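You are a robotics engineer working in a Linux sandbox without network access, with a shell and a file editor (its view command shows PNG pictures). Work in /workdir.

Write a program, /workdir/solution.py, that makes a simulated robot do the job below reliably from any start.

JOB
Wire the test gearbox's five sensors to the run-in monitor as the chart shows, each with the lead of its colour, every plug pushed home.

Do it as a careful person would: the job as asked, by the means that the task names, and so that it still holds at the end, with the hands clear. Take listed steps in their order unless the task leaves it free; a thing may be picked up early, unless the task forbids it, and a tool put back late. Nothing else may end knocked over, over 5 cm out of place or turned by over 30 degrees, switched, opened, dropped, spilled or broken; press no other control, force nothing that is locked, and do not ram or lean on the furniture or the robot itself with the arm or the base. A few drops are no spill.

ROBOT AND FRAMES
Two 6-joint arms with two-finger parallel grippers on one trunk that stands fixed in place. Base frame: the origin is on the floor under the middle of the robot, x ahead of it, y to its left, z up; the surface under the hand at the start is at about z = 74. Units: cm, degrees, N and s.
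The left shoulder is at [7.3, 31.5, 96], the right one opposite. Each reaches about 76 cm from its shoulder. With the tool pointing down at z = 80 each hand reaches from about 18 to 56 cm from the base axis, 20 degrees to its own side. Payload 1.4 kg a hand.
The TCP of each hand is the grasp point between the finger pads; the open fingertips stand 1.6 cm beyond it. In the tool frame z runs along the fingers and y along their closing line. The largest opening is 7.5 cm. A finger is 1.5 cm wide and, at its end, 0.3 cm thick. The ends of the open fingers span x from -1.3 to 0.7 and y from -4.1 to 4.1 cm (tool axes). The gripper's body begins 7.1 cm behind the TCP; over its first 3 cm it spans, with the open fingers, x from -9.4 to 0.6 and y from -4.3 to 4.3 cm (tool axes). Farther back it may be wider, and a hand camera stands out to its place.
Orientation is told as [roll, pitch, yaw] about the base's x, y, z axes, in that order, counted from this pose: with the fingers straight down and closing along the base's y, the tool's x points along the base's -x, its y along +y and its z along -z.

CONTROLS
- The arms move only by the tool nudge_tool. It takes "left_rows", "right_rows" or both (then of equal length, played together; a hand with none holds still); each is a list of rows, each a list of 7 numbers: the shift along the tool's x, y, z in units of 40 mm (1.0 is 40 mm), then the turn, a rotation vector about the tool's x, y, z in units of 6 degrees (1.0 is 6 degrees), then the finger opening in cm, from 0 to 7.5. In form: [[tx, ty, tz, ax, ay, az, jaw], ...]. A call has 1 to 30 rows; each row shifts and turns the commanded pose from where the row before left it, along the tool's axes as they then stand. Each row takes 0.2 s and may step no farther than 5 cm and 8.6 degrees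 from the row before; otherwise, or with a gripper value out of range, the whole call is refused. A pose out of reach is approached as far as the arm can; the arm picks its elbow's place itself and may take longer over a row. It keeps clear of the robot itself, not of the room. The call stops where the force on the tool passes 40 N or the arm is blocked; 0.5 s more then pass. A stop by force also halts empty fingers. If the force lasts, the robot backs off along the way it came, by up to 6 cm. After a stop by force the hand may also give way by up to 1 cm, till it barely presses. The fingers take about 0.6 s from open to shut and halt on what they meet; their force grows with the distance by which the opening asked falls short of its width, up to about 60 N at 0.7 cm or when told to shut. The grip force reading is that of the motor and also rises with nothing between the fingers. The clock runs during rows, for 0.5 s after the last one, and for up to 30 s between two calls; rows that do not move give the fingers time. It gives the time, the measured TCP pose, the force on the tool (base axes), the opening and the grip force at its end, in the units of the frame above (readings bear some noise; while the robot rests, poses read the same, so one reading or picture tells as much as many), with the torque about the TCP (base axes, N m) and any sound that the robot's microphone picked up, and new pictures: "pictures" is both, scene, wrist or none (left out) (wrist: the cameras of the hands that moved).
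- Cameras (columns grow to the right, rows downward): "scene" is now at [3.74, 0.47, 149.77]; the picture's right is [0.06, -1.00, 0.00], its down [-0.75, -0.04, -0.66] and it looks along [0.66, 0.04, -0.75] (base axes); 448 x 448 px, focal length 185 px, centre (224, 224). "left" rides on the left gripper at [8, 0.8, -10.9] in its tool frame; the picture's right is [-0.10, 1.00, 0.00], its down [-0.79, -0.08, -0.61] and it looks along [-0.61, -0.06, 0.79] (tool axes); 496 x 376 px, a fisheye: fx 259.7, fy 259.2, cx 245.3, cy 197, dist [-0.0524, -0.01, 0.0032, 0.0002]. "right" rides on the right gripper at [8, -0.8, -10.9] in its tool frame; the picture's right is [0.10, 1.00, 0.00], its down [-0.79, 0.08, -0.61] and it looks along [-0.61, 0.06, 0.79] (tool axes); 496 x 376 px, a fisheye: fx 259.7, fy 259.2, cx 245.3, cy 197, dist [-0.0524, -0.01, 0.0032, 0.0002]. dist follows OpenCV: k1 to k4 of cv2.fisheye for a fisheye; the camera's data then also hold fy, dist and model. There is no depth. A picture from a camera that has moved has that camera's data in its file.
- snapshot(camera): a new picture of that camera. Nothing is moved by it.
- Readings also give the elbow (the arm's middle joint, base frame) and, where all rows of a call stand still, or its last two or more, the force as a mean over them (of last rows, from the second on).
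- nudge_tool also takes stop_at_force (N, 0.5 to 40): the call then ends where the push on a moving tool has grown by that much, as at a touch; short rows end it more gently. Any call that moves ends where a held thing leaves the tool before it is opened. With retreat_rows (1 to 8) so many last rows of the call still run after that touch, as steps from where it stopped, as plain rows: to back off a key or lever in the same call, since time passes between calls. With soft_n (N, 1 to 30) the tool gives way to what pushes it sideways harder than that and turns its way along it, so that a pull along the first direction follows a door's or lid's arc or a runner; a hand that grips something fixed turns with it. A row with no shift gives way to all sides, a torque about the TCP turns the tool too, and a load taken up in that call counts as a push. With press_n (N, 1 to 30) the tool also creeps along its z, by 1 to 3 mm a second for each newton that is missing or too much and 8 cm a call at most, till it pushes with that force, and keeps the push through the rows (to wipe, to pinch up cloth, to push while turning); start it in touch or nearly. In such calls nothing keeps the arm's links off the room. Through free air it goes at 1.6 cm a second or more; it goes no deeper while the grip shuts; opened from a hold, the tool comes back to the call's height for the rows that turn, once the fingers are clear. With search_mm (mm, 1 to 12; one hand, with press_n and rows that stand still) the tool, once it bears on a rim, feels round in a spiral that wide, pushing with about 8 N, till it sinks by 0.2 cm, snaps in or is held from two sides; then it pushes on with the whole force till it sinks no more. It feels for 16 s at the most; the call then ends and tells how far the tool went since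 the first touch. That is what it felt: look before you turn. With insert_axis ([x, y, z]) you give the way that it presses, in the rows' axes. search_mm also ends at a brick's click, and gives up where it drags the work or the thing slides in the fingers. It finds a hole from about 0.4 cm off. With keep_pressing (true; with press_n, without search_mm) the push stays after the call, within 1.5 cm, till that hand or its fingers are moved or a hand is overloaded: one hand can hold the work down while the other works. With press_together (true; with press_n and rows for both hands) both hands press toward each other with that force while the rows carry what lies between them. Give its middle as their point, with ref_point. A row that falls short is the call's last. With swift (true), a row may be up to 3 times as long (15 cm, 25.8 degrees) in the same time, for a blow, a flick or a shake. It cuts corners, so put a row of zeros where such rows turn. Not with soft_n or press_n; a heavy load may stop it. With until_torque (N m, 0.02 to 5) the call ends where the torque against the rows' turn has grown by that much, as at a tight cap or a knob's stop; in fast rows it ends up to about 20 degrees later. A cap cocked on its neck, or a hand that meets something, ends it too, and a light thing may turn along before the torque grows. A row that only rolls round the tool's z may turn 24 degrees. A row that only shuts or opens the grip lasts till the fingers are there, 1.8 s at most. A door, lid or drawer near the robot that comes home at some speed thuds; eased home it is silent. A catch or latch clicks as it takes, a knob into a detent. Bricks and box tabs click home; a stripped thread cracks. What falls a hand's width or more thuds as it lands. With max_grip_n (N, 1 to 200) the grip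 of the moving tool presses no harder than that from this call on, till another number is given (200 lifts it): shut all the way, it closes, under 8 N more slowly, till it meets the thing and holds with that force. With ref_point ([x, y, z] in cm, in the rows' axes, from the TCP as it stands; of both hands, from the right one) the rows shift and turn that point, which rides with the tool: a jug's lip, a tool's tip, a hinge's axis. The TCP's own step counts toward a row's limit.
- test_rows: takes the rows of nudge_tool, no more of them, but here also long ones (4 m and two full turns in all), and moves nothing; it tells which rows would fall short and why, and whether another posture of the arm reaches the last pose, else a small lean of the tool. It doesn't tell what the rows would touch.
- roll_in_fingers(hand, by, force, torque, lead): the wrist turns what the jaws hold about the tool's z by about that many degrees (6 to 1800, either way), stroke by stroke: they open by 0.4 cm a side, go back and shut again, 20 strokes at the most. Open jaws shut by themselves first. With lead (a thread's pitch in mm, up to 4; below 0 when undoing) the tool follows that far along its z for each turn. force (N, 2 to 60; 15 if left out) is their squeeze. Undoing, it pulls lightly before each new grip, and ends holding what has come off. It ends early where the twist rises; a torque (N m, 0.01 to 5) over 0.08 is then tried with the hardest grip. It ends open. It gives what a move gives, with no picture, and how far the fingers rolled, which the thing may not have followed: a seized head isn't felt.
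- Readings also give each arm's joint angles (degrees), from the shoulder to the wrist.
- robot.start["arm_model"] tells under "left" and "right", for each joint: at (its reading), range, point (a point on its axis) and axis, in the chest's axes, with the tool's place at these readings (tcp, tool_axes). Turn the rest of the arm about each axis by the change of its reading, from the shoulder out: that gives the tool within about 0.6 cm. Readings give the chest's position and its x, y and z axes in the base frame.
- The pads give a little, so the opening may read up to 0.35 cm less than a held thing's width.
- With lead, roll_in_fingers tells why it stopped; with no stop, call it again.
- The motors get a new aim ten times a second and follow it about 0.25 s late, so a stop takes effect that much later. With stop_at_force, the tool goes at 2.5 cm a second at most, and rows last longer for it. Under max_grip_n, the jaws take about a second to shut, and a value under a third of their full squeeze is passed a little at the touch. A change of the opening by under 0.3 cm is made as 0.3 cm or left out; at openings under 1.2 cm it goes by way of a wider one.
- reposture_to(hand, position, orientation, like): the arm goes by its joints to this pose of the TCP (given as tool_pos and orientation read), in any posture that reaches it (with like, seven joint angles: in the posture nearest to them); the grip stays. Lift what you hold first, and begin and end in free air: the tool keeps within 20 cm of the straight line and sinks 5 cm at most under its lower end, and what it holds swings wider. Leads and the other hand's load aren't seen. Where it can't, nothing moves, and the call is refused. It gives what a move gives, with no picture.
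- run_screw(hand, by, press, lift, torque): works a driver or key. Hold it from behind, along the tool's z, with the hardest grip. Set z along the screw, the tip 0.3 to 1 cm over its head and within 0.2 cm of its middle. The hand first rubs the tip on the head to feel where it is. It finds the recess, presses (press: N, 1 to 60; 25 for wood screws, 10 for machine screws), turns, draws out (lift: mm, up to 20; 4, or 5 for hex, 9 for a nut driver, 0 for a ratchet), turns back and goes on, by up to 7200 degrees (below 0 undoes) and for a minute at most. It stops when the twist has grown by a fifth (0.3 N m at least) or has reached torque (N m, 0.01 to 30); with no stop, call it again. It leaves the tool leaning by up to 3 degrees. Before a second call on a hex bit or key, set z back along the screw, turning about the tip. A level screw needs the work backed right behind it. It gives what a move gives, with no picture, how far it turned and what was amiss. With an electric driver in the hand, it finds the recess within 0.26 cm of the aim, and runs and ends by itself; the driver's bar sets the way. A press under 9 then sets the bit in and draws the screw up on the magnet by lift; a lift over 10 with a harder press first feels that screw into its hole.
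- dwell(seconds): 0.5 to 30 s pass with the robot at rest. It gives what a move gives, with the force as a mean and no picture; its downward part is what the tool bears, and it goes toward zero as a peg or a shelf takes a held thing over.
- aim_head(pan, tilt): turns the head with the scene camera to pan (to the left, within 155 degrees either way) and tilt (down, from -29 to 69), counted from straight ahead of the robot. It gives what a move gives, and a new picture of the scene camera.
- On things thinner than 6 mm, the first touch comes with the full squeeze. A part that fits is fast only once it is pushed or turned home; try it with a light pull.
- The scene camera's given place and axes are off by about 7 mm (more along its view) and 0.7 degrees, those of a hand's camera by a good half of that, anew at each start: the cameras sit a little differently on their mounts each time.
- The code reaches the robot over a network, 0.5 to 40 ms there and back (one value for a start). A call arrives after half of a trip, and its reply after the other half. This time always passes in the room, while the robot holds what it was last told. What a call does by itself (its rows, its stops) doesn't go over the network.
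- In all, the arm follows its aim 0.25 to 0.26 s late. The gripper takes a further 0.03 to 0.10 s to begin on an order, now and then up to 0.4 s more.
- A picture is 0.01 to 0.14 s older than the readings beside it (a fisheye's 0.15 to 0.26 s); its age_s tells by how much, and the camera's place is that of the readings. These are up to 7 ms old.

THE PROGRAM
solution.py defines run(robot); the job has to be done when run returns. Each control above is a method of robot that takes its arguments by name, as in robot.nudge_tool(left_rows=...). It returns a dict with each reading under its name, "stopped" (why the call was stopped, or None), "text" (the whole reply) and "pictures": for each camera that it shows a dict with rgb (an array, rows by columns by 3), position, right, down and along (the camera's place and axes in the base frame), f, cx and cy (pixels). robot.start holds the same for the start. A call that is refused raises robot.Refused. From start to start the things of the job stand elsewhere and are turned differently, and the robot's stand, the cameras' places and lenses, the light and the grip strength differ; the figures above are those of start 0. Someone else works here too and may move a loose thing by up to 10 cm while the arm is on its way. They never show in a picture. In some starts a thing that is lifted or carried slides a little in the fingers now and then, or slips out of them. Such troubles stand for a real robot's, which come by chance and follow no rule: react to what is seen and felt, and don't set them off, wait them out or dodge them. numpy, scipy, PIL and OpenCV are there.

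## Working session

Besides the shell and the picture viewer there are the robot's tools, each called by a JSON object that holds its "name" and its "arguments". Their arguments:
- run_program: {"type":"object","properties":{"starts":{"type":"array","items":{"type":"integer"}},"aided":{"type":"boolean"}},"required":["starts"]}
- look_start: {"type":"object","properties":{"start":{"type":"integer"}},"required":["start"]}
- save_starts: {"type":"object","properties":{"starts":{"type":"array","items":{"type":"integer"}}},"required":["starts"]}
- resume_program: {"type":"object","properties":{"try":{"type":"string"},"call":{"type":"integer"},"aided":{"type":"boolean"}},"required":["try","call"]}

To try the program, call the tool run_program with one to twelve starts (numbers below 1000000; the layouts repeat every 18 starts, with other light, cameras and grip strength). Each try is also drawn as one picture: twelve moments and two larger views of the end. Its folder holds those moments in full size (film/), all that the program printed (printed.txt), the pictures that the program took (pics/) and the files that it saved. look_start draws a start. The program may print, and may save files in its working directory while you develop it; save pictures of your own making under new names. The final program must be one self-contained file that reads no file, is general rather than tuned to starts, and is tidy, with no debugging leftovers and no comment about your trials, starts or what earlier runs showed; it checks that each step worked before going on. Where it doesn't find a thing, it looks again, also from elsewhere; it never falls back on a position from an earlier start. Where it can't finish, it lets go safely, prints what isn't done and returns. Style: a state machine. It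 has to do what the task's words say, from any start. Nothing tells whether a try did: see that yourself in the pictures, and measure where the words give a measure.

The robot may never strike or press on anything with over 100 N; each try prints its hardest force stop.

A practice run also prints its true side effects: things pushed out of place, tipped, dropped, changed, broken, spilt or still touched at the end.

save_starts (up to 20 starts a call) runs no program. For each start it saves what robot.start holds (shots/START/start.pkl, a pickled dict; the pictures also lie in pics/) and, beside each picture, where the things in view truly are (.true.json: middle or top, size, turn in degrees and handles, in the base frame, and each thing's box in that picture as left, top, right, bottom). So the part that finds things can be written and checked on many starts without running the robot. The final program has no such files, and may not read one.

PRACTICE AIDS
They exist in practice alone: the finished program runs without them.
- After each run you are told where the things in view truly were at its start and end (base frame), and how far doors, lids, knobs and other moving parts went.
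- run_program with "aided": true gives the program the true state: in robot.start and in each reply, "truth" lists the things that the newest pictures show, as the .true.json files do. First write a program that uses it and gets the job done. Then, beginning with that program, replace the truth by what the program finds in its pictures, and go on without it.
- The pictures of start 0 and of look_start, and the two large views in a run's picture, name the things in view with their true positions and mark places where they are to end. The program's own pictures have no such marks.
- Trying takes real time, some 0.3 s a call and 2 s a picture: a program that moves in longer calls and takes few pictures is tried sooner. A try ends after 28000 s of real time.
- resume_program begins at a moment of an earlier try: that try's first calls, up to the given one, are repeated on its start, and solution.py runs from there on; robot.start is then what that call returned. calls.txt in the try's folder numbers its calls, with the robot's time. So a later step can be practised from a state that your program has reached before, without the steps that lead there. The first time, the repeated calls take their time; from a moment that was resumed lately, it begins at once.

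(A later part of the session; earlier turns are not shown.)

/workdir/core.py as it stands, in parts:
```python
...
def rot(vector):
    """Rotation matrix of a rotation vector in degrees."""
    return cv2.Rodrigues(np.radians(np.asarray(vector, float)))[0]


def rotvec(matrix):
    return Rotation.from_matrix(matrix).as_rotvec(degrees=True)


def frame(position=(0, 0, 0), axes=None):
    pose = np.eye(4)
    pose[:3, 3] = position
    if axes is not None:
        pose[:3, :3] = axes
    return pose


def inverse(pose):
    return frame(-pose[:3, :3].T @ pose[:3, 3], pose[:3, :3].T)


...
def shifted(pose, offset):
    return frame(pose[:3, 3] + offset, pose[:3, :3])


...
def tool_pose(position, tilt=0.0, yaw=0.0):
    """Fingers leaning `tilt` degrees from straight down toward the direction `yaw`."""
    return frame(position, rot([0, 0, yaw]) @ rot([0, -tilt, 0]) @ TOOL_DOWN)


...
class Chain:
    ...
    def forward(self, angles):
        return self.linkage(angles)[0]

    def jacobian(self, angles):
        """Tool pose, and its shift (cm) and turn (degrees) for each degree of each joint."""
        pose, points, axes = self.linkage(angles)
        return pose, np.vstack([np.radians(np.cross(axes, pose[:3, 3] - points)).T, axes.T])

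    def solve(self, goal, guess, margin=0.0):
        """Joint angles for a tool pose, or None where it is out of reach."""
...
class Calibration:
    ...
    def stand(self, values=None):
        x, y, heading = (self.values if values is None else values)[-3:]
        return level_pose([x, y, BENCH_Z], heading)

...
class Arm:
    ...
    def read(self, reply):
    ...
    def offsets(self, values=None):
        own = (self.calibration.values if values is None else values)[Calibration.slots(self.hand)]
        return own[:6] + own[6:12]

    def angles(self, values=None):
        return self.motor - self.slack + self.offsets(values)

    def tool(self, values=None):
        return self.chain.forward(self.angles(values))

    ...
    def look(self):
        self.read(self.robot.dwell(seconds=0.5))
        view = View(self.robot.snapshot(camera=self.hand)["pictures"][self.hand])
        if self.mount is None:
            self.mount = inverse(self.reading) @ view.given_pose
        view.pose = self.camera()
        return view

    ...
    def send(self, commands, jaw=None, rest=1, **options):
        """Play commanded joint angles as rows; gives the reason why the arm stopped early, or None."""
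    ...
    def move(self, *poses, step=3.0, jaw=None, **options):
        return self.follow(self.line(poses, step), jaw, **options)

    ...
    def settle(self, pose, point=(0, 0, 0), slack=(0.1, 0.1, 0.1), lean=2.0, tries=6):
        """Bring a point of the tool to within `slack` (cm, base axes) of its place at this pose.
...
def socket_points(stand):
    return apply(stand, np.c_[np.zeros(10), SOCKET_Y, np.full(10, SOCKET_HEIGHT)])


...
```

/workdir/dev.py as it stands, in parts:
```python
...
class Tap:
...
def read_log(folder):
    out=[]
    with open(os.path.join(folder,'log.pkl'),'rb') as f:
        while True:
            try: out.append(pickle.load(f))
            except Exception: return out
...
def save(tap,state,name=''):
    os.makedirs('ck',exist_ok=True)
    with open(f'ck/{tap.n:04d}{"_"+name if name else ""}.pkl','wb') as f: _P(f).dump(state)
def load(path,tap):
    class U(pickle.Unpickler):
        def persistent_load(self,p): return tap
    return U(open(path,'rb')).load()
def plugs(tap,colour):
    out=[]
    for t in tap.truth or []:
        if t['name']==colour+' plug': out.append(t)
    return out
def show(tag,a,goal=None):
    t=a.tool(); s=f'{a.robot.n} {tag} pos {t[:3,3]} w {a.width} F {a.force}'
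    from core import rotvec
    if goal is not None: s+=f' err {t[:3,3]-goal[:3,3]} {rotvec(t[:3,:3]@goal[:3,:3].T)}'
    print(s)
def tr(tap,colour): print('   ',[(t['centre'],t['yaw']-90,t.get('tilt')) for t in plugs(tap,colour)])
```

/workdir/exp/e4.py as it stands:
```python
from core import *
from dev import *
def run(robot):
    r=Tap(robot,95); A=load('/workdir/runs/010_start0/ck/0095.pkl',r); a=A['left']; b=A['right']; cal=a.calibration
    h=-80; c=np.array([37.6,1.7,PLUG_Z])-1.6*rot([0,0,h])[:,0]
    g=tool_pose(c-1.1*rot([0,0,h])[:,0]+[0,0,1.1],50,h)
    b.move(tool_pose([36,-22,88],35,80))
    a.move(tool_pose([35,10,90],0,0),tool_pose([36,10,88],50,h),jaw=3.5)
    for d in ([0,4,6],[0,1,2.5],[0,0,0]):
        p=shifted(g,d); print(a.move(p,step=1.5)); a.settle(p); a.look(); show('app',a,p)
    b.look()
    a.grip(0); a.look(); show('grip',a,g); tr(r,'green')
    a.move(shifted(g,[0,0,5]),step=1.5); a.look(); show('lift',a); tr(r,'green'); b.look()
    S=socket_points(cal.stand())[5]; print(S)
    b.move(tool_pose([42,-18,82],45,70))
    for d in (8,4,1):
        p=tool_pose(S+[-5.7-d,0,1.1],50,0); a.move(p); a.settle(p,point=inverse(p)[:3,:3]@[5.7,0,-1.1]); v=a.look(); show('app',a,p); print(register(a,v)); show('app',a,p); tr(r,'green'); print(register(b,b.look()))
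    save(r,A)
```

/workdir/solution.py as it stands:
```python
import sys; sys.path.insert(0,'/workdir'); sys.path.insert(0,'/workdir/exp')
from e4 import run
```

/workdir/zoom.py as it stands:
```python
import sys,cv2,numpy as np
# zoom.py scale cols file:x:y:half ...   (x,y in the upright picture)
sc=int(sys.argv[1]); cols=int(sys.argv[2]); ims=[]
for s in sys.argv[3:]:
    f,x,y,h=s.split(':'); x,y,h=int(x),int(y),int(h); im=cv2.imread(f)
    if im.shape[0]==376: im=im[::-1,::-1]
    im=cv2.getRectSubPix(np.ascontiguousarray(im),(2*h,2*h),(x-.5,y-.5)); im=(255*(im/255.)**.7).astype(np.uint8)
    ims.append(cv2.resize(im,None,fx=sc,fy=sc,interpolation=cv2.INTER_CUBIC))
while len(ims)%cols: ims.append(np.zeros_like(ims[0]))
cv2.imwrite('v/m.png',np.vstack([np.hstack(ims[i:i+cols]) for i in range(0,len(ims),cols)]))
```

View /workdir/v/m.png

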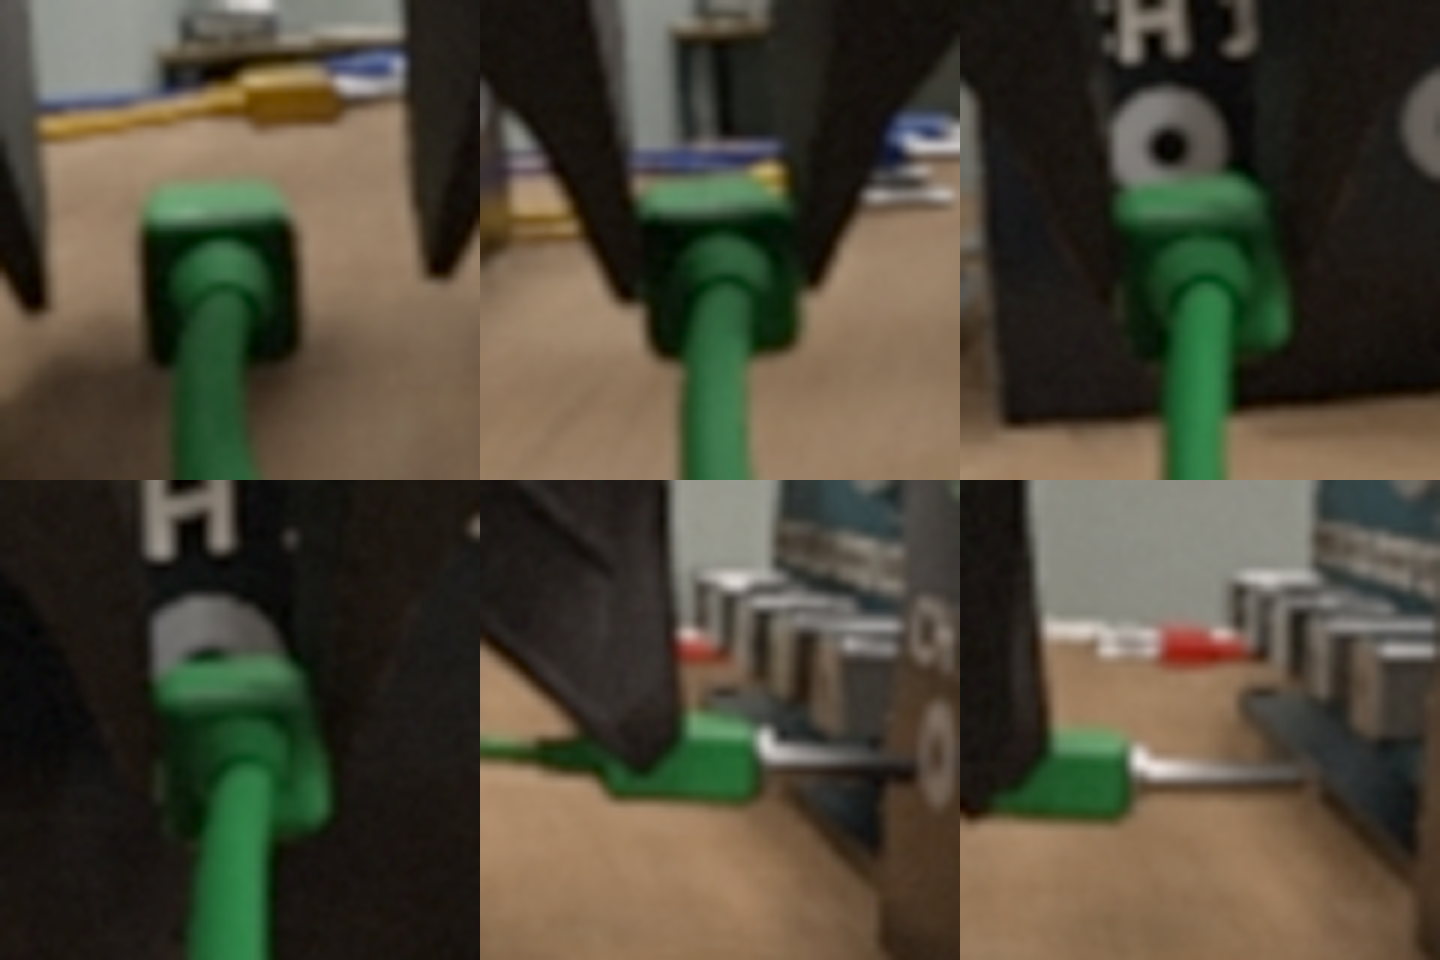

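```bash
cd /workdir; cat > exp/e5.py <<'E'
from core import *
from dev import *
def run(robot):
    r=Tap(robot,147); A=load('/workdir/runs/011_start0/ck/0147.pkl',r); a=A['left']; b=A['right']; cal=a.calibration
    S=socket_points(cal.stand())[5]
    p=tool_pose(S+[-5.7-.8,0.25,1.2],50,0); a.move(p); a.settle(p,point=inverse(p)[:3,:3]@[5.7,0,-1.1]); a.look(); b.look(); tr(r,'green')
    q0=a.angles(); t0=a.tool(); c0=a.command.copy(); J=a.chain.jacobian(q0)[1]; dq=np.linalg.solve(J,[1,0,0,0,0,0]); print(dq)
    lead=np.sign(dq)*a.FRICTION*(abs(dq)>.15); base=a.motor.copy()
    for k in range(1,15):
        q=a.chain.solve(shifted(t0,[.5*k,0,0]),q0)-q0
        st=a.send([base+q+lead],rest=2); print(k*.5,a.tool()[:3,3]-t0[:3,3],rotvec(a.tool()[:3,:3]@t0[:3,:3].T),'F',a.force,'lag',a.command-a.motor,st,a.reply.get('sound'))
        if k%2==0: b.look(); tr(r,'green')
        if st: break
    print(a.reply['text']); a.look()
    save(r,A)
E
sed -i 's/from e[0-9]* /from e5 /' solution.py
```

```text
(no output)
```

{"name": "resume_program", "arguments": {"try": "011_start0", "call": 147, "aided": true}}

```text
start 0: the program ran to its end; ended at 183 s after 38 calls; force stops 0; side effects: rig green lead b is still touched; picture: runs/012_start0/film.png
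truly, at the start (base frame, cm): yellow lead middle [55.6, -32.2, 74.3]; yellow plug middle [37.6, -28.8, 74.7], turned -81.0 degrees; yellow plug middle [38.4, -33.5, 74.7], turned -81.0 degrees; red lead middle [65.4, 47.9, 74.3]; red plug middle [47.8, 51.6, 74.7], turned -94.0 degrees; red plug middle [47.4, 46.8, 74.7], turned -94.0 degrees; blue lead middle [52.2, -49.5, 74.3]; blue plug middle [35.9, -41.8, 74.7], turned -108.0 degrees; blue plug middle [34.4, -46.4, 74.7], turned -108.0 degrees; green lead middle [52.2, 36.1, 74.3]; green plug middle [35.5, 40.1, 74.7], turned -109.0 degrees; green plug middle [33.9, 35.6, 74.7], turned -109.0 degrees; white lead middle [54.3, 56.7, 74.3]; white plug middle [36.5, 59.9, 74.7], turned -92.0 degrees; white plug middle [36.3, 55.1, 74.7], turned -92.0 degrees
truly, at the end (base frame, cm): yellow lead middle [55.6, -32.2, 74.3]; yellow plug middle [37.6, -28.8, 74.7], turned -81.0 degrees; yellow plug middle [38.4, -33.5, 74.7], turned -81.0 degrees; red lead middle [65.4, 47.9, 74.3]; red plug middle [47.8, 51.6, 74.7], turned -94.0 degrees; red plug middle [47.4, 46.8, 74.7], turned -94.0 degrees; blue lead middle [52.2, -49.5, 74.3]; blue plug middle [35.9, -41.8, 74.7], turned -108.0 degrees; blue plug middle [34.4, -46.4, 74.7], turned -108.0 degrees; green lead middle [28.1, -2.6, 61.0]; green plug middle [46.7, -2.9, 79.0], turned -76.0 degrees; white lead middle [54.3, 56.7, 74.3]; white plug middle [36.5, 59.9, 74.7], turned -92.0 degrees; white plug middle [36.3, 55.1, 74.7], turned -92.0 degrees
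15] [-0.13 -0.09  0.2 ] F [-4.3  2.4  2. ] lag [-0.77  1.1  -0.86 -0.45 -0.37 -0.89] None None
2.0 [ 1.39 -0.11  0.17] [ 0.55  0.13 -0.18] F [-6.7  3.4  3.6] lag [-1.13  1.38 -1.12 -1.02 -0.56 -0.67] None None
    [([46.1, -3.0, 79.0], -104.0, 89)]
2.5 [ 1.51 -0.1   0.22] [ 0.9   0.48 -0.6 ] F [-7.9  3.4  4.5] lag [-1.43  1.81 -1.55 -1.46 -0.44 -0.57] None None
3.0 [ 2.08 -0.08  0.21] [ 0.89  0.63 -0.44] F [-7.9  2.4  2.6] lag [-1.33  1.7  -1.28 -1.81 -0.38 -0.7 ] None None
    [([46.7, -3.0, 79.1], -112.0, 89)]
3.5 [ 2.11 -0.07  0.21] [ 1.3   0.84 -0.66] F [-10.2   4.1   5.1] lag [-1.78  2.1  -1.83 -2.2  -0.6  -0.83] None None
4.0 [ 2.16 -0.05  0.25] [ 2.05  1.28 -0.88] F [-12.2   4.6   5.7] lag [-2.22  2.4  -1.9  -3.36 -0.85 -0.93] None None
    [([46.7, -3.0, 79.1], -134.0, 88)]
4.5 [ 2.21 -0.03  0.25] [ 2.8   1.79 -1.25] F [-14.9   6.3   7.3] lag [-2.61  2.66 -2.01 -4.37 -0.95 -0.86] None None
5.0 [ 2.27 -0.03  0.26] [ 3.39  2.33 -1.57] F [-17.5   5.    8.9] lag [-2.97  2.94 -2.13 -5.36 -0.97 -0.9 ] None None
    [([46.7, -3.0, 79.1], -149.0, 88)]
5.5 [ 2.31 -0.01  0.25] [ 3.91  2.9  -1.8 ] F [-19.5   5.6   8.8] lag [-3.32  3.25 -2.34 -6.32 -0.98 -1.05] None None
6.0 [2.37 0.   0.25] [ 4.62  3.7  -2.02] F [-21.    4.6  10.4] lag [-3.64  3.4  -2.13 -7.84 -0.93 -1.21] None None
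    [([46.7, -3.0, 79.1], -157.0, 88)]
6.5 [2.42 0.02 0.23] [ 5.03  4.36 -2.25] F [-21.9   6.2  12.1] lag [-3.92  3.7  -2.33 -8.79 -0.81 -1.39] None None
7.0 [2.46 0.03 0.23] [ 5.49  5.09 -2.49] F [-23.5   6.3  13. ] lag [-4.21  3.96 -2.42 -9.89 -0.66 -1.56] None None
    [([46.7, -3.0, 79.1], -164.0, 89)]
time: 181.3
left_tool_pos: [44.28, -3.07, 80.44]
left_orientation: [4.7, -45.0, -2.9]
left_contact_force: [-23.5, 6.3, 13.0]
left_mean force: [-24.06, 6.42, 13.42]
left_ft_torque: [0.02, -0.56, 0.58]
left_gripper_width: 1.37
left_grasp_force: 59.9
left_joint angles: [48.9, 43.0, 0.0, 93.6, 12.0, 124.4, 38.0]
left_elbow: [19.09, 14.89, 115.31]
right_tool_pos: [42.22, -16.48, 82.13]
right_orientation: [-6.0, -44.8, 77.4]
right_contact_force: [-1.2, -0.3, 0.2]
right_mean force: [-0.27, -0.21, 1.2]
right_ft_torque: [-0.08, -0.03, 0.02]
right_gripper_width: 7.5
right_grasp_force: 0.1
right_joint angles: [9.6, 20.6, 0.0, 126.1, 6.2, 52.4, -55.9]
right_elbow: [17.09, -28.09, 120.69]
left joints allow a turn about the tool's z of: [70.0, -80.0]
chest position: [-0.06, 0.02, 95.99]
chest axes: [[1.0, 0.0, 0.0007], [0.0, 1.0, -0.0001], [-0.0007, 0.0001, 1.0]]
head pan, tilt: [15.0, 55.0]
```

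```bash
cd /workdir; cat runs/012_start0/printed.txt | cut -c1-170 | head -26; python3 zoom.py 4 4 $(for f in $(ls runs/012_start0/pics/*right.png | tail -8); do echo $f:240:185:50; done)
```

```text
    [([44.9, -2.7, 79.0], -47.0, 90)]
[-1.09  0.95 -1.62 -0.   -0.63 -1.11]
0.5 [0.35 0.01 0.17] [-0.1  -0.06  0.35] F [-4.2  3.3  0.7] lag [-0.55  1.19 -0.92 -0.46 -0.34 -0.9 ] None None
1.0 [ 0.91 -0.15  0.17] [-0.35 -0.06  0.37] F [-3.   3.1  0.1] lag [-0.58  1.   -0.61 -0.49 -0.23 -1.01] None None
    [([45.7, -3.0, 79.0], -47.0, 89)]
1.5 [ 1.25 -0.15  0.15] [-0.13 -0.09  0.2 ] F [-4.3  2.4  2. ] lag [-0.77  1.1  -0.86 -0.45 -0.37 -0.89] None None
2.0 [ 1.39 -0.11  0.17] [ 0.55  0.13 -0.18] F [-6.7  3.4  3.6] lag [-1.13  1.38 -1.12 -1.02 -0.56 -0.67] None None
    [([46.1, -3.0, 79.0], -104.0, 89)]
2.5 [ 1.51 -0.1   0.22] [ 0.9   0.48 -0.6 ] F [-7.9  3.4  4.5] lag [-1.43  1.81 -1.55 -1.46 -0.44 -0.57] None None
3.0 [ 2.08 -0.08  0.21] [ 0.89  0.63 -0.44] F [-7.9  2.4  2.6] lag [-1.33  1.7  -1.28 -1.81 -0.38 -0.7 ] None None
    [([46.7, -3.0, 79.1], -112.0, 89)]
3.5 [ 2.11 -0.07  0.21] [ 1.3   0.84 -0.66] F [-10.2   4.1   5.1] lag [-1.78  2.1  -1.83 -2.2  -0.6  -0.83] None None
4.0 [ 2.16 -0.05  0.25] [ 2.05  1.28 -0.88] F [-12.2   4.6   5.7] lag [-2.22  2.4  -1.9  -3.36 -0.85 -0.93] None None
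    [([46.7, -3.0, 79.1], -134.0, 88)]
4.5 [ 2.21 -0.03  0.25] [ 2.8   1.79 -1.25] F [-14.9   6.3   7.3] lag [-2.61  2.66 -2.01 -4.37 -0.95 -0.86] None None
5.0 [ 2.27 -0.03  0.26] [ 3.39  2.33 -1.57] F [-17.5   5.    8.9] lag [-2.97  2.94 -2.13 -5.36 -0.97 -0.9 ] None None
    [([46.7, -3.0, 79.1], -149.0, 88)]
5.5 [ 2.31 -0.01  0.25] [ 3.91  2.9  -1.8 ] F [-19.5   5.6   8.8] lag [-3.32  3.25 -2.34 -6.32 -0.98 -1.05] None None
6.0 [2.37 0.   0.25] [ 4.62  3.7  -2.02] F [-21.    4.6  10.4] lag [-3.64  3.4  -2.13 -7.84 -0.93 -1.21] None None
    [([46.7, -3.0, 79.1], -157.0, 88)]
6.5 [2.42 0.02 0.23] [ 5.03  4.36 -2.25] F [-21.9   6.2  12.1] lag [-3.92  3.7  -2.33 -8.79 -0.81 -1.39] None None
7.0 [2.46 0.03 0.23] [ 5.49  5.09 -2.49] F [-23.5   6.3  13. ] lag [-4.21  3.96 -2.42 -9.89 -0.66 -1.56] None None
    [([46.7, -3.0, 79.1], -164.0, 89)]
time: 181.3
left_tool_pos: [44.28, -3.07, 80.44]
left_orientation: [4.7, -45.0, -2.9]
```

View /workdir/v/m.png

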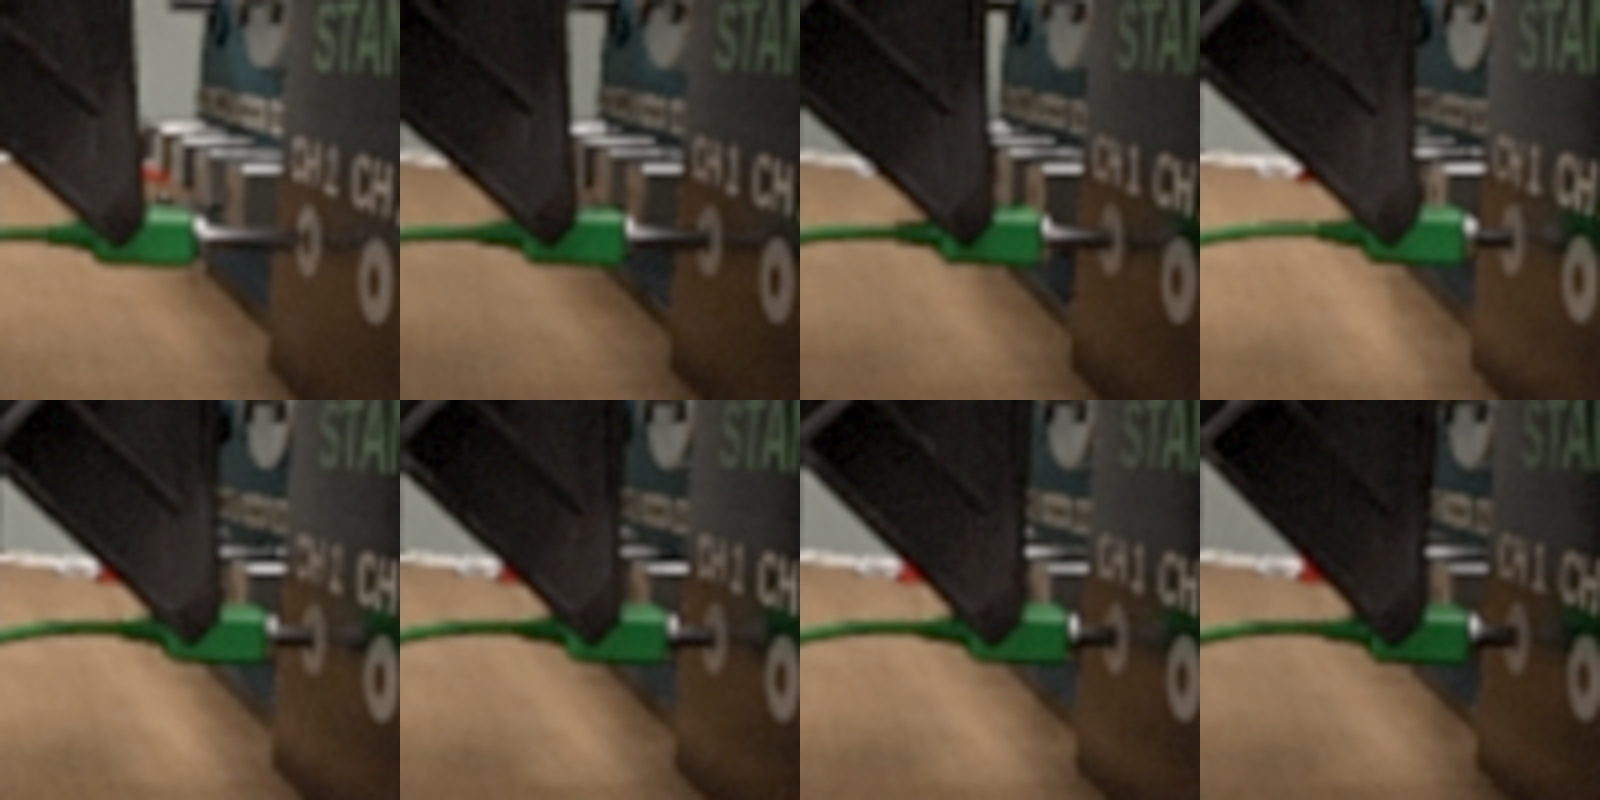

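```bash
cd /workdir; cat > an2.py <<'E'
from core import *
from dev import *
import types
L=read_log('runs/012_start0'); A=load('runs/011_start0/ck/0147.pkl',None); a=A['left']; cmd=a.chain.forward(a.command)
X=[];Y=[]
for n,name,kw,r in L[1:]:
    if isinstance(r,str) or 'left_tool_pos' not in r: continue
    for row in kw.get('left_rows',[]): cmd=cmd@frame(np.array(row[:3])*4,rot(np.array(row[3:6])*6))
    a.read(r); q=a.chain.solve(cmd,a.motor); J=a.chain.jacobian(a.motor)[1]
    tau=-(np.degrees(J[:3]).T/100@a.force+J[3:].T@np.array(r['left_ft_torque']))
    X.append(np.radians(q-a.motor)); Y.append(tau)
    extra=[k for k in r if k not in L[1][3]]
    if extra: print(n,extra,[r[k] for k in extra])
X=np.array(X);Y=np.array(Y)
for j in range(6): p=np.polyfit(X[:,j],Y[:,j],1); print(j,p,np.std(np.polyval(p,X[:,j])-Y[:,j]),np.ptp(Y[:,j]))
print(L[-4][3].keys())
E
python3 an2.py; grep -il "sound\|click" runs/012_start0/*.txt; python3 - <<'E'
import sys; sys.path.insert(0,'/workdir')
from dev import *
for n,name,kw,r in read_log('/workdir/runs/012_start0'):
    t=r.get('text','')
    for l in t.split('\n'):
        if not l.startswith(('left','right','time','chest','head')): print(n,l[:150])
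E
```

```text
0 [72.98  0.39] 0.32999928219968355 5.460145803653591
1 [57.3  -0.72] 0.43706659692698496 4.3194650820476905
2 [51.45 -0.41] 0.2704704796951127 3.192543602966468
3 [14.26 -0.35] 0.34246159739630977 2.846525426554835
4 [ 5.29 -0.1 ] 0.10669708800367782 0.605105277085482
5 [1.99 0.05] 0.05471780350617461 0.22432652134147213
dict_keys(['stopped', 'text', 'time', 'left_tool_pos', 'left_orientation', 'left_contact_force', 'left_mean force', 'left_ft_torque', 'left_gripper_width', 'left_grasp_force', 'left_joint angles', 'left_elbow', 'right_tool_pos', 'right_orientation', 'right_contact_force', 'right_mean force', 'right_ft_torque', 'right_gripper_width', 'right_grasp_force', 'right_joint angles', 'right_elbow', 'chest position', 'chest axes', 'head pan, tilt', 'truth', 'pictures'])
147 taken
153 taken
155 taken
159 taken
163 taken
167 taken
171 taken
175 taken
179 taken
183 taken
185 taken
```

```bash
cd /workdir; cat > exp/e6.py <<'E'
from core import *
from dev import *
K=np.array([75,75,75,15,10,10.])
def run(robot):
    r=Tap(robot,185); A=load('/workdir/runs/012_start0/ck/0185.pkl',r); a=A['left']; b=A['right']; cal=a.calibration
    t0=a.tool(); S=socket_points(cal.stand())[5]
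    p=tool_pose(t0[:3,3]-[.25,0,.1],50,0); q0=a.chain.solve(p,a.angles()); J=a.chain.jacobian(q0)[1]
    def push(F):
        f=np.array([F,0,0.]); tau=np.degrees(J[:3]).T/100@f+J[3:].T@np.cross([0,0,-.011],f)
        st=a.send([q0-a.offsets()+np.degrees(tau/K)],rest=4)
        print(F,a.tool()[:3,3]-p[:3,3],rotvec(a.tool()[:3,:3]@p[:3,:3].T),'F',np.array(a.reply['left_mean force']),st,[l for l in a.reply['text'].split('\n') if not l.startswith(('left','right','time','chest','head'))]); b.look(); print([t['centre'] for t in plugs(r,'green')])
    for F in (10,20,28,36,15,0,-4,-8,-12,-16,-20): push(F)
    save(r,A)
E
sed -i 's/from e[0-9]* /from e6 /' solution.py
```

```text
(no output)
```

{"name": "resume_program", "arguments": {"try": "012_start0", "call": 185, "aided": true}}

```text
start 0: the program ran to its end; ended at 215 s after 33 calls; force stops 0; side effects: rig green lead b is still touched; picture: runs/013_start0/film.png
truly, at the start (base frame, cm): yellow lead middle [55.6, -32.2, 74.3]; yellow plug middle [37.6, -28.8, 74.7], turned -81.0 degrees; yellow plug middle [38.4, -33.5, 74.7], turned -81.0 degrees; red lead middle [65.4, 47.9, 74.3]; red plug middle [47.8, 51.6, 74.7], turned -94.0 degrees; red plug middle [47.4, 46.8, 74.7], turned -94.0 degrees; blue lead middle [52.2, -49.5, 74.3]; blue plug middle [35.9, -41.8, 74.7], turned -108.0 degrees; blue plug middle [34.4, -46.4, 74.7], turned -108.0 degrees; green lead middle [52.2, 36.1, 74.3]; green plug middle [35.5, 40.1, 74.7], turned -109.0 degrees; green plug middle [33.9, 35.6, 74.7], turned -109.0 degrees; white lead middle [54.3, 56.7, 74.3]; white plug middle [36.5, 59.9, 74.7], turned -92.0 degrees; white plug middle [36.3, 55.1, 74.7], turned -92.0 degrees
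truly, at the end (base frame, cm): yellow lead middle [55.6, -32.2, 74.3]; yellow plug middle [37.6, -28.8, 74.7], turned -81.0 degrees; yellow plug middle [38.4, -33.5, 74.7], turned -81.0 degrees; red lead middle [65.4, 47.9, 74.3]; red plug middle [47.8, 51.6, 74.7], turned -94.0 degrees; red plug middle [47.4, 46.8, 74.7], turned -94.0 degrees; blue lead middle [52.2, -49.5, 74.3]; blue plug middle [35.9, -41.8, 74.7], turned -108.0 degrees; blue plug middle [34.4, -46.4, 74.7], turned -108.0 degrees; green lead middle [28.1, -2.6, 60.9]; green plug middle [46.9, -3.0, 78.9], turned 156.0 degrees; white lead middle [54.3, 56.7, 74.3]; white plug middle [36.5, 59.9, 74.7], turned -92.0 degrees; white plug middle [36.3, 55.1, 74.7], turned -92.0 degrees
10 [ 0.21 -0.01  0.03] [ 0.83  2.06 -1.51] F [-6.62 -3.28  2.7 ] None []
[[46.8, -3.0, 78.9]]
20 [0.3  0.04 0.1 ] [ 0.48  1.56 -1.02] F [-13.12  -2.81  -0.7 ] None []
[[46.8, -3.0, 78.9]]
28 [0.25 0.1  0.04] [ 0.6   1.66 -1.01] F [-19.66  -3.46  -2.66] stopped in row 6 (left hand): the arm was blocked; the commanded pose is now the measured one ['stops so far: 1', 'stopped in row 6 (left hand): the arm was blocked; the commanded pose is now the measured one']
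[[46.8, -3.0, 78.9]]
36 [0.28 0.04 0.1 ] [-0.32  1.12 -0.76] F [-24.86  -5.97  -5.55] stopped in row 9 (left hand): the arm was blocked; the commanded pose is now the measured one ['stops so far: 2', 'stopped in row 9 (left hand): the arm was blocked; the commanded pose is now the measured one']
[[46.9, -3.0, 78.9]]
15 [0.27 0.03 0.08] [-0.41  1.2  -0.59] F [-10.3   -2.86  -3.16] None ['stops so far: 2']
[[46.9, -3.0, 78.9]]
0 [ 0.21  0.1  -0.01] [-0.28  1.31 -0.59] F [-1.81 -0.73  2.04] None ['stops so far: 2']
[[46.9, -3.0, 78.9]]
-4 [ 0.02 -0.09 -0.04] [-0.25  1.33 -0.9 ] F [ 1.43 -0.71  1.97] None ['stops so far: 2']
[[46.9, -3.0, 78.9]]
-8 [-0.07 -0.13 -0.07] [-0.21  1.37 -1.01] F [ 4.46 -0.69  2.28] None ['stops so far: 2']
[[46.9, -3.0, 78.9]]
-12 [-0.18 -0.23 -0.12] [-0.33  1.42 -1.23] F [ 7.9  -0.62  2.89] None ['stops so far: 2']
[[46.9, -3.0, 78.9]]
-16 [-0.4  -0.32 -0.25] [-0.38  1.37 -1.48] F [10.6  -0.21  4.89] None ['stops so far: 2']
[[46.9, -3.0, 78.9]]
-20 [-0.52 -0.36 -0.28] [-0.31  1.43 -1.62] F [13.97  0.89  4.96] None ['stops so far: 2']
[[46.9, -3.0, 78.9]]
```

```bash
cd /workdir; cat > exp/e7.py <<'E'
from core import *
from dev import *
K=np.array([55,55,55,11,8,8.])
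def run(robot):
    r=Tap(robot,147); A=load('/workdir/runs/011_start0/ck/0147.pkl',r); a=A['left']; b=A['right']; cal=a.calibration
    S=socket_points(cal.stand())[5]
    p=tool_pose(S+[-5.7-.8,0.25,1.2],50,0); a.move(p); a.settle(p,point=inverse(p)[:3,:3]@[5.7,0,-1.1])
    p=tool_pose(S+[-5.7+.3,0.15,1.3],50,0); a.move(p); show('in',a,p); b.look(); print([t['centre'] for t in plugs(r,'green')])
    def push(F):
        t=a.tool(); p[0,3]=t[0,3]+.2*np.sign(F)
        q0=a.chain.solve(p,a.angles()); J=a.chain.jacobian(q0)[1]
        f=np.array([F,0,0.]); tau=np.degrees(J[:3]).T/100@f+J[3:].T@np.cross([0,0,-.011],f)
        st=a.send([q0-a.offsets()+np.degrees(tau/K)],rest=4)
        print(F,a.tool()[:3,3],rotvec(a.tool()[:3,:3]@p[:3,:3].T),'F',np.array(a.reply['left_mean force']),[l for l in a.reply['text'].split('\n') if not l.startswith(('left','right','time','chest','head'))],end=''); b.look(); print([t['centre'] for t in plugs(r,'green')])
    for F in (3,3,5,5,7,7,9,9,-6,-6,12,12,-6,-6,16,16,-8,-8,20,20,-10,-10,-15,-20,-25): push(F)
    save(r,A)
E
sed -i 's/from e[0-9]* /from e7 /' solution.py
```

```text
(no output)
```

{"name": "resume_program", "arguments": {"try": "011_start0", "call": 147, "aided": true}}

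```text
start 0: the program crashed; ended at 221 s after 73 calls; force stops 0; side effects: rig green lead b is still touched; picture: runs/014_start0/film.png
truly, at the start (base frame, cm): yellow lead middle [55.6, -32.2, 74.3]; yellow plug middle [37.6, -28.8, 74.7], turned -81.0 degrees; yellow plug middle [38.4, -33.5, 74.7], turned -81.0 degrees; red lead middle [65.4, 47.9, 74.3]; red plug middle [47.8, 51.6, 74.7], turned -94.0 degrees; red plug middle [47.4, 46.8, 74.7], turned -94.0 degrees; blue lead middle [52.2, -49.5, 74.3]; blue plug middle [35.9, -41.8, 74.7], turned -108.0 degrees; blue plug middle [34.4, -46.4, 74.7], turned -108.0 degrees; green lead middle [52.2, 36.1, 74.3]; green plug middle [35.5, 40.1, 74.7], turned -109.0 degrees; green plug middle [33.9, 35.6, 74.7], turned -109.0 degrees; white lead middle [54.3, 56.7, 74.3]; white plug middle [36.5, 59.9, 74.7], turned -92.0 degrees; white plug middle [36.3, 55.1, 74.7], turned -92.0 degrees
truly, at the end (base frame, cm): yellow lead middle [55.6, -32.2, 74.3]; yellow plug middle [37.6, -28.8, 74.7], turned -81.0 degrees; yellow plug middle [38.4, -33.5, 74.7], turned -81.0 degrees; red lead middle [65.4, 47.9, 74.3]; red plug middle [47.8, 51.6, 74.7], turned -94.0 degrees; red plug middle [47.4, 46.8, 74.7], turned -94.0 degrees; blue lead middle [52.2, -49.5, 74.3]; blue plug middle [35.9, -41.8, 74.7], turned -108.0 degrees; blue plug middle [34.4, -46.4, 74.7], turned -108.0 degrees; green lead middle [25.9, -1.6, 51.6]; green plug middle [36.7, -3.1, 74.8], turned -30.0 degrees; white lead middle [54.3, 56.7, 74.3]; white plug middle [36.5, 59.9, 74.7], turned -92.0 degrees; white plug middle [36.3, 55.1, 74.7], turned -92.0 degrees
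.22 80.34] [-0.04  0.09 -0.09] F [-5.28 -0.95 -3.32] [][[45.7, -3.0, 79.1]]
7 [42.64 -3.23 80.34] [-0.37  0.03  0.01] F [-5.97  0.27 -3.28] [][[45.9, -3.0, 79.1]]
9 [42.82 -3.18 80.36] [-0.6   0.04  0.16] F [-8.5   0.17 -3.51] [][[46.0, -3.0, 79.1]]
9 [42.94 -3.18 80.35] [-0.64  0.01  0.26] F [-10.51   1.46  -2.9 ] [][[46.1, -3.0, 79.1]]
-6 [42.2  -3.48 80.13] [ 0.08  0.59 -0.62] F [1.96 1.51 3.15] [][[45.8, -3.0, 79.0]]
-6 [41.73 -3.69 80.01] [ 0.47  0.63 -1.13] F [3.43 0.3  3.23] [][[45.4, -3.0, 79.0]]
12 [42.68 -3.32 80.28] [-0.59 -0.21  0.07] F [-8.33 -1.09 -4.91] [][[46.0, -3.0, 79.0]]
12 [43.6  -3.16 80.39] [-1.07 -0.53  0.99] F [-10.49  -0.18  -4.83] [][[46.7, -3.0, 79.0]]
-6 [43.07 -3.52 80.14] [-1.09  0.23  0.04] F [2.05 3.13 2.56] [][[46.6, -3.0, 79.0]]
-6 [42.73 -3.68 80.09] [-0.79  0.47 -0.38] F [3.68 1.03 2.7 ] [][[46.4, -3.0, 79.0]]
16 [43.62 -3.24 80.36] [-1.5  -0.22  0.77] F [-14.58  -0.57  -5.97] [][[46.7, -3.0, 79.0]]
16 [43.73 -3.23 80.39] [-0.93  0.25  0.89] F [-20.18   0.8   -2.73] [][[46.7, -3.0, 79.1]]
-8 [43.11 -3.59 80.19] [-0.74  0.62 -0.16] F [5.75 1.39 2.19] [][[46.7, -3.0, 79.1]]
-8 [42.48 -3.8  80.04] [ 0.07  0.59 -0.68] F [5.23 0.73 4.05] [][[45.9, -3.0, 79.0]]
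20 [43.9  -2.92 80.52] [-1.58 -0.77  1.25] F [-18.32  -1.22  -7.09] [][[46.7, -3.0, 79.1]]
20 [44.03 -2.92 80.58] [-0.51  0.18  1.35] F [-26.83   1.26  -3.46] [][[46.7, -3.0, 79.1]]
-10 [42.21 -3.74 80.  ] [ 0.67  0.96 -1.07] F [3.67 3.22 5.35] [][[45.9, -3.0, 79.0]]
-10 [37.04 -3.45 77.24] [ 4.51  8.95 -6.89] F [1.21 0.38 1.88] [][[40.1, -3.4, 75.5]]
Traceback (most recent call last):
  File "/workdir/exp/e7.py", line 15, in run
    for F in (3,3,5,5,7,7,9,9,-6,-6,12,12,-6,-6,16,16,-8,-8,20,20,-10,-10,-15,-20,-25): push(F)
                                                                                        ~~~~^^^
  File "/workdir/exp/e7.py", line 14, in push
    print(F,a.tool()[:3,3],rotvec(a.tool()[:3,:3]@p[:3,:3].T),'F',np.array(a.reply['left_mean force']),[l for l in a.reply['text'].split('\n') if not l.startswith(('left','right','time','chest','head'))],end=''); b.look(); print([t['centre'] for t in plugs(r,'green')])
                                                                           ~~~~~~~^^^^^^^^^^^^^^^^^^^
KeyError: 'left_mean force'
```

```bash
cd /workdir; head -8 runs/014_start0/printed.txt
```

```text
151 in pos [41.78 -3.34 80.09] w 1.37 F [-6.1  2.6  1.5] err [-0.66  0.09 -0.01] [ 0.79  0.6  -0.78]
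[[45.2, -3.0, 79.0]]
3 [41.79 -3.34 80.17] [ 0.77  0.58 -0.76] F [-4.78  0.7   1.32] [][[45.4, -3.0, 79.1]]
3 [41.91 -3.44 80.23] [ 0.46  0.33 -0.72] F [-2.84 -0.04 -1.42] [][[45.4, -3.0, 79.1]]
5 [41.97 -3.37 80.24] [ 0.48  0.35 -0.6 ] F [-5.01  0.64 -2.26] [][[45.4, -3.0, 79.1]]
5 [42.09 -3.37 80.27] [ 0.38  0.26 -0.5 ] F [-5.01  0.92 -2.25] [][[45.5, -3.0, 79.1]]
7 [42.46 -3.22 80.34] [-0.04  0.09 -0.09] F [-5.28 -0.95 -3.32] [][[45.7, -3.0, 79.1]]
7 [42.64 -3.23 80.34] [-0.37  0.03  0.01] F [-5.97  0.27 -3.28] [][[45.9, -3.0, 79.1]]
```

```bash
cd /workdir; cat > exp/e8.py <<'E'
from core import *
from dev import *
K=np.array([75,75,75,15,10,10.])
def run(robot):
    r=Tap(robot,185); A=load('/workdir/runs/012_start0/ck/0185.pkl',r); a=A['left']; b=A['right']; cal=a.calibration
    t0=a.tool(); S=socket_points(cal.stand())[5]
    p=tool_pose(t0[:3,3]-[.25,0,.1],50,0); q0=a.chain.solve(p,a.angles()); J=a.chain.jacobian(q0)[1]
    def push(F):
        f=np.array([F,0,0.]); tau=np.degrees(J[:3]).T/100@f+J[3:].T@np.cross([0,0,-.011],f)
        st=a.send([q0-a.offsets()+np.degrees(tau/K)],rest=4)
        print(F,a.tool()[:3,3]-p[:3,3],'F',a.force,st is not None,end=''); b.look(); print([t['centre'] for t in plugs(r,'green')])
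        t=plugs(r,'green')[0]['centre']; return t[0]
    for F in (10,20,28,36):
        push(F); push(F); push(-8); x=push(-12)
        if x>46.65: break
        push(5)
E
sed -i 's/from e[0-9]* /from e8 /' solution.py
```

```text
(no output)
```

{"name": "resume_program", "arguments": {"try": "012_start0", "call": 185, "aided": true}}

```text
start 0: the program ran to its end; ended at 194 s after 12 calls; force stops 0; side effects: rig green lead b is still touched; picture: runs/015_start0/film.png
truly, at the start (base frame, cm): yellow lead middle [55.6, -32.2, 74.3]; yellow plug middle [37.6, -28.8, 74.7], turned -81.0 degrees; yellow plug middle [38.4, -33.5, 74.7], turned -81.0 degrees; red lead middle [65.4, 47.9, 74.3]; red plug middle [47.8, 51.6, 74.7], turned -94.0 degrees; red plug middle [47.4, 46.8, 74.7], turned -94.0 degrees; blue lead middle [52.2, -49.5, 74.3]; blue plug middle [35.9, -41.8, 74.7], turned -108.0 degrees; blue plug middle [34.4, -46.4, 74.7], turned -108.0 degrees; green lead middle [52.2, 36.1, 74.3]; green plug middle [35.5, 40.1, 74.7], turned -109.0 degrees; green plug middle [33.9, 35.6, 74.7], turned -109.0 degrees; white lead middle [54.3, 56.7, 74.3]; white plug middle [36.5, 59.9, 74.7], turned -92.0 degrees; white plug middle [36.3, 55.1, 74.7], turned -92.0 degrees
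truly, at the end (base frame, cm): yellow lead middle [55.6, -32.2, 74.3]; yellow plug middle [37.6, -28.8, 74.7], turned -81.0 degrees; yellow plug middle [38.4, -33.5, 74.7], turned -81.0 degrees; red lead middle [65.4, 47.9, 74.3]; red plug middle [47.8, 51.6, 74.7], turned -94.0 degrees; red plug middle [47.4, 46.8, 74.7], turned -94.0 degrees; blue lead middle [52.2, -49.5, 74.3]; blue plug middle [35.9, -41.8, 74.7], turned -108.0 degrees; blue plug middle [34.4, -46.4, 74.7], turned -108.0 degrees; green lead middle [28.1, -2.6, 61.0]; green plug middle [46.8, -3.0, 78.9], turned -176.0 degrees; white lead middle [54.3, 56.7, 74.3]; white plug middle [36.5, 59.9, 74.7], turned -92.0 degrees; white plug middle [36.3, 55.1, 74.7], turned -92.0 degrees
10 [0.17 0.01 0.01] F [-6.7 -2.9  2. ] False[[46.8, -3.0, 78.9]]
10 [0.19 0.03 0.01] F [-5.5 -2.7  1.3] False[[46.8, -3.0, 78.9]]
-8 [-0.29 -0.34 -0.18] F [ 6.5 -1.7  3.6] False[[46.8, -3.0, 78.9]]
-12 [-0.4  -0.42 -0.21] F [ 9.6 -0.2  3.4] False[[46.8, -3.0, 78.9]]
```

```bash
cd /workdir; cat > exp/e9.py <<'E'
from core import *
from dev import *
K=np.array([55,55,55,11,8,8.])
def run(robot):
    r=Tap(robot,147); A=load('/workdir/runs/011_start0/ck/0147.pkl',r); a=A['left']; b=A['right']; cal=a.calibration
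    S=socket_points(cal.stand())[5]
    p=tool_pose(S+[-5.7-.8,0.25,1.2],50,0); a.move(p); a.settle(p,point=inverse(p)[:3,:3]@[5.7,0,-1.1])
    p=tool_pose(S+[-5.7+.3,0.15,1.3],50,0); a.move(p)
    def push(F,y,z):
        t=a.tool(); p[:3,3]=[t[0,3]+.1*np.sign(F),y,z]
        q0=a.chain.solve(p,a.angles()); J=a.chain.jacobian(q0)[1]
        f=np.array([F,0,0.]); tau=np.degrees(J[:3]).T/100@f+J[3:].T@np.cross([0,0,-.011],f)
        st=a.send([q0-a.offsets()+np.degrees(tau/K)],rest=4)
        print(F,y,z,a.tool()[:3,3],rotvec(a.tool()[:3,:3]@p[:3,:3].T),a.force,end=''); b.look(); t=plugs(r,'green')[0]; print(t['centre'],t['tilt'])
    for F,y,z in ((6,-3.4,80),(8,-3.4,79.9),(8,-3.4,79.8),(10,-3.4,79.8),(10,-3.4,79.6),(10,-3.4,79.4),(10,-3.4,79.1),(10,-3.7,79.4),(14,-3.4,79.6),(14,-3.4,79.3),(18,-3.4,79.5),(18,-3.4,79.),(22,-3.4,79.3),(-7,-3.4,80),(-7,-3.4,80)): push(F,y,z)
E
sed -i 's/from e[0-9]* /from e9 /' solution.py
```

```text
(no output)
```

{"name": "resume_program", "arguments": {"try": "011_start0", "call": 147, "aided": true}}

```text
start 0: the program ran to its end; ended at 197 s after 49 calls; force stops 0; side effects: rig green lead b is still touched; picture: runs/016_start0/film.png
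truly, at the start (base frame, cm): yellow lead middle [55.6, -32.2, 74.3]; yellow plug middle [37.6, -28.8, 74.7], turned -81.0 degrees; yellow plug middle [38.4, -33.5, 74.7], turned -81.0 degrees; red lead middle [65.4, 47.9, 74.3]; red plug middle [47.8, 51.6, 74.7], turned -94.0 degrees; red plug middle [47.4, 46.8, 74.7], turned -94.0 degrees; blue lead middle [52.2, -49.5, 74.3]; blue plug middle [35.9, -41.8, 74.7], turned -108.0 degrees; blue plug middle [34.4, -46.4, 74.7], turned -108.0 degrees; green lead middle [52.2, 36.1, 74.3]; green plug middle [35.5, 40.1, 74.7], turned -109.0 degrees; green plug middle [33.9, 35.6, 74.7], turned -109.0 degrees; white lead middle [54.3, 56.7, 74.3]; white plug middle [36.5, 59.9, 74.7], turned -92.0 degrees; white plug middle [36.3, 55.1, 74.7], turned -92.0 degrees
truly, at the end (base frame, cm): yellow lead middle [55.6, -32.2, 74.3]; yellow plug middle [37.6, -28.8, 74.7], turned -81.0 degrees; yellow plug middle [38.4, -33.5, 74.7], turned -81.0 degrees; red lead middle [65.4, 47.9, 74.3]; red plug middle [47.8, 51.6, 74.7], turned -94.0 degrees; red plug middle [47.4, 46.8, 74.7], turned -94.0 degrees; blue lead middle [52.2, -49.5, 74.3]; blue plug middle [35.9, -41.8, 74.7], turned -108.0 degrees; blue plug middle [34.4, -46.4, 74.7], turned -108.0 degrees; green lead middle [28.4, -2.5, 61.7]; green plug middle [47.7, -3.0, 79.0], turned 52.0 degrees; white lead middle [54.3, 56.7, 74.3]; white plug middle [36.5, 59.9, 74.7], turned -92.0 degrees; white plug middle [36.3, 55.1, 74.7], turned -92.0 degrees
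6 -3.4 80 [42.09 -3.33 80.26] [ 0.31  0.22 -0.47] [-2.7 -1.6 -2.9][45.5, -3.0, 79.1] 89
8 -3.4 79.9 [42.45 -3.3  80.26] [-0.18 -0.18 -0.12] [-7.   0.6 -3.5][45.8, -3.0, 79.0] 89
8 -3.4 79.8 [42.73 -3.26 80.27] [-0.44 -0.39  0.18] [-6.7  0.4 -2.8][46.0, -3.0, 79.0] 89
10 -3.4 79.8 [43.03 -3.19 80.3 ] [-0.65 -0.57  0.5 ] [-10.4   1.8  -3.3][46.7, -3.0, 79.0] 90
10 -3.4 79.6 [43.58 -3.22 80.27] [-1.35 -0.84  0.89] [-11.3   0.6  -1.7][46.8, -3.0, 79.0] 90
10 -3.4 79.4 [43.71 -3.22 80.26] [-0.99 -0.55  0.93] [-15.6   2.6  -0.5][46.9, -3.0, 79.0] 89
10 -3.4 79.1 [43.76 -3.24 80.27] [-0.76 -0.44  0.87] [-15.    4.3   2.4][46.9, -3.0, 79.0] 89
10 -3.7 79.4 [43.77 -3.26 80.31] [-0.46 -0.2   0.86] [-15.3   4.1   1.2][46.9, -3.0, 79.0] 89
14 -3.4 79.6 [43.9  -3.18 80.37] [-0.36 -0.24  0.91] [-18.4   0.8  -0.3][46.9, -3.0, 79.0] 89
14 -3.4 79.3 [43.92 -3.18 80.35] [-0.22 -0.25  0.79] [-19.4   1.1   0.2][46.9, -3.0, 79.0] 89
18 -3.4 79.5 [44.07 -3.1  80.38] [-0.27 -0.29  0.98] [-22.2   0.2  -1.5][47.0, -3.0, 79.0] 89
18 -3.4 79.0 [44.1  -3.1  80.36] [-0.28 -0.31  1.01] [-24.4   0.3   1.2][47.0, -3.0, 79.0] 89
22 -3.4 79.3 [44.36 -3.4  80.3 ] [-0.87 -0.15  0.56] [-2.6  0.9  0.7][47.7, -3.0, 79.0] 89
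-7 -3.4 80 [44.1  -3.55 80.13] [-0.85  0.33  0.01] [4.9 1.1 1.6][47.7, -3.0, 79.0] 89
-7 -3.4 80 [44.07 -3.58 80.13] [-0.87  0.31 -0.04] [ 7.1 -0.4  0.5][47.7, -3.0, 79.0] 89
```

```bash
cd /workdir; cat > exp/e10.py <<'E'
from core import *
from dev import *
def notes(a): return [l for l in a.reply['text'].split('\n') if not l.startswith(('left','right','time','chest','head'))]
def run(robot):
    r=Tap(robot,147); A=load('/workdir/runs/011_start0/ck/0147.pkl',r); a=A['left']; b=A['right']; cal=a.calibration
    S=socket_points(cal.stand())[5]
    p=tool_pose(S+[-5.7-.8,0.25,1.2],50,0); a.move(p); a.settle(p,point=inverse(p)[:3,:3]@[5.7,0,-1.1])
    p=tool_pose(S+[-5.7+.3,0.15,1.2],50,0); a.move(p); save(r,A)
    for F,opt in ((12,{}),(20,{}),(30,{}),(30,{}),(30,dict(search_mm=2))):
        ax=(a.tool()[:3,:3].T@[1,0,0]).tolist()
        a.read(r.nudge_tool(left_rows=[[0,0,0,0,0,0,0]]*15,press_n=F,insert_axis=ax,**opt))
        print(F,a.reply['time'],a.tool()[:3,3],rotvec(a.tool()[:3,:3]@p[:3,:3].T),a.force,notes(a),end=''); b.look(); t=plugs(r,'green')[0]; print(t['centre'],t['tilt'])
    a.look()
E
sed -i 's/from e[0-9]* /from e10 /' solution.py
```

```text
(no output)
```

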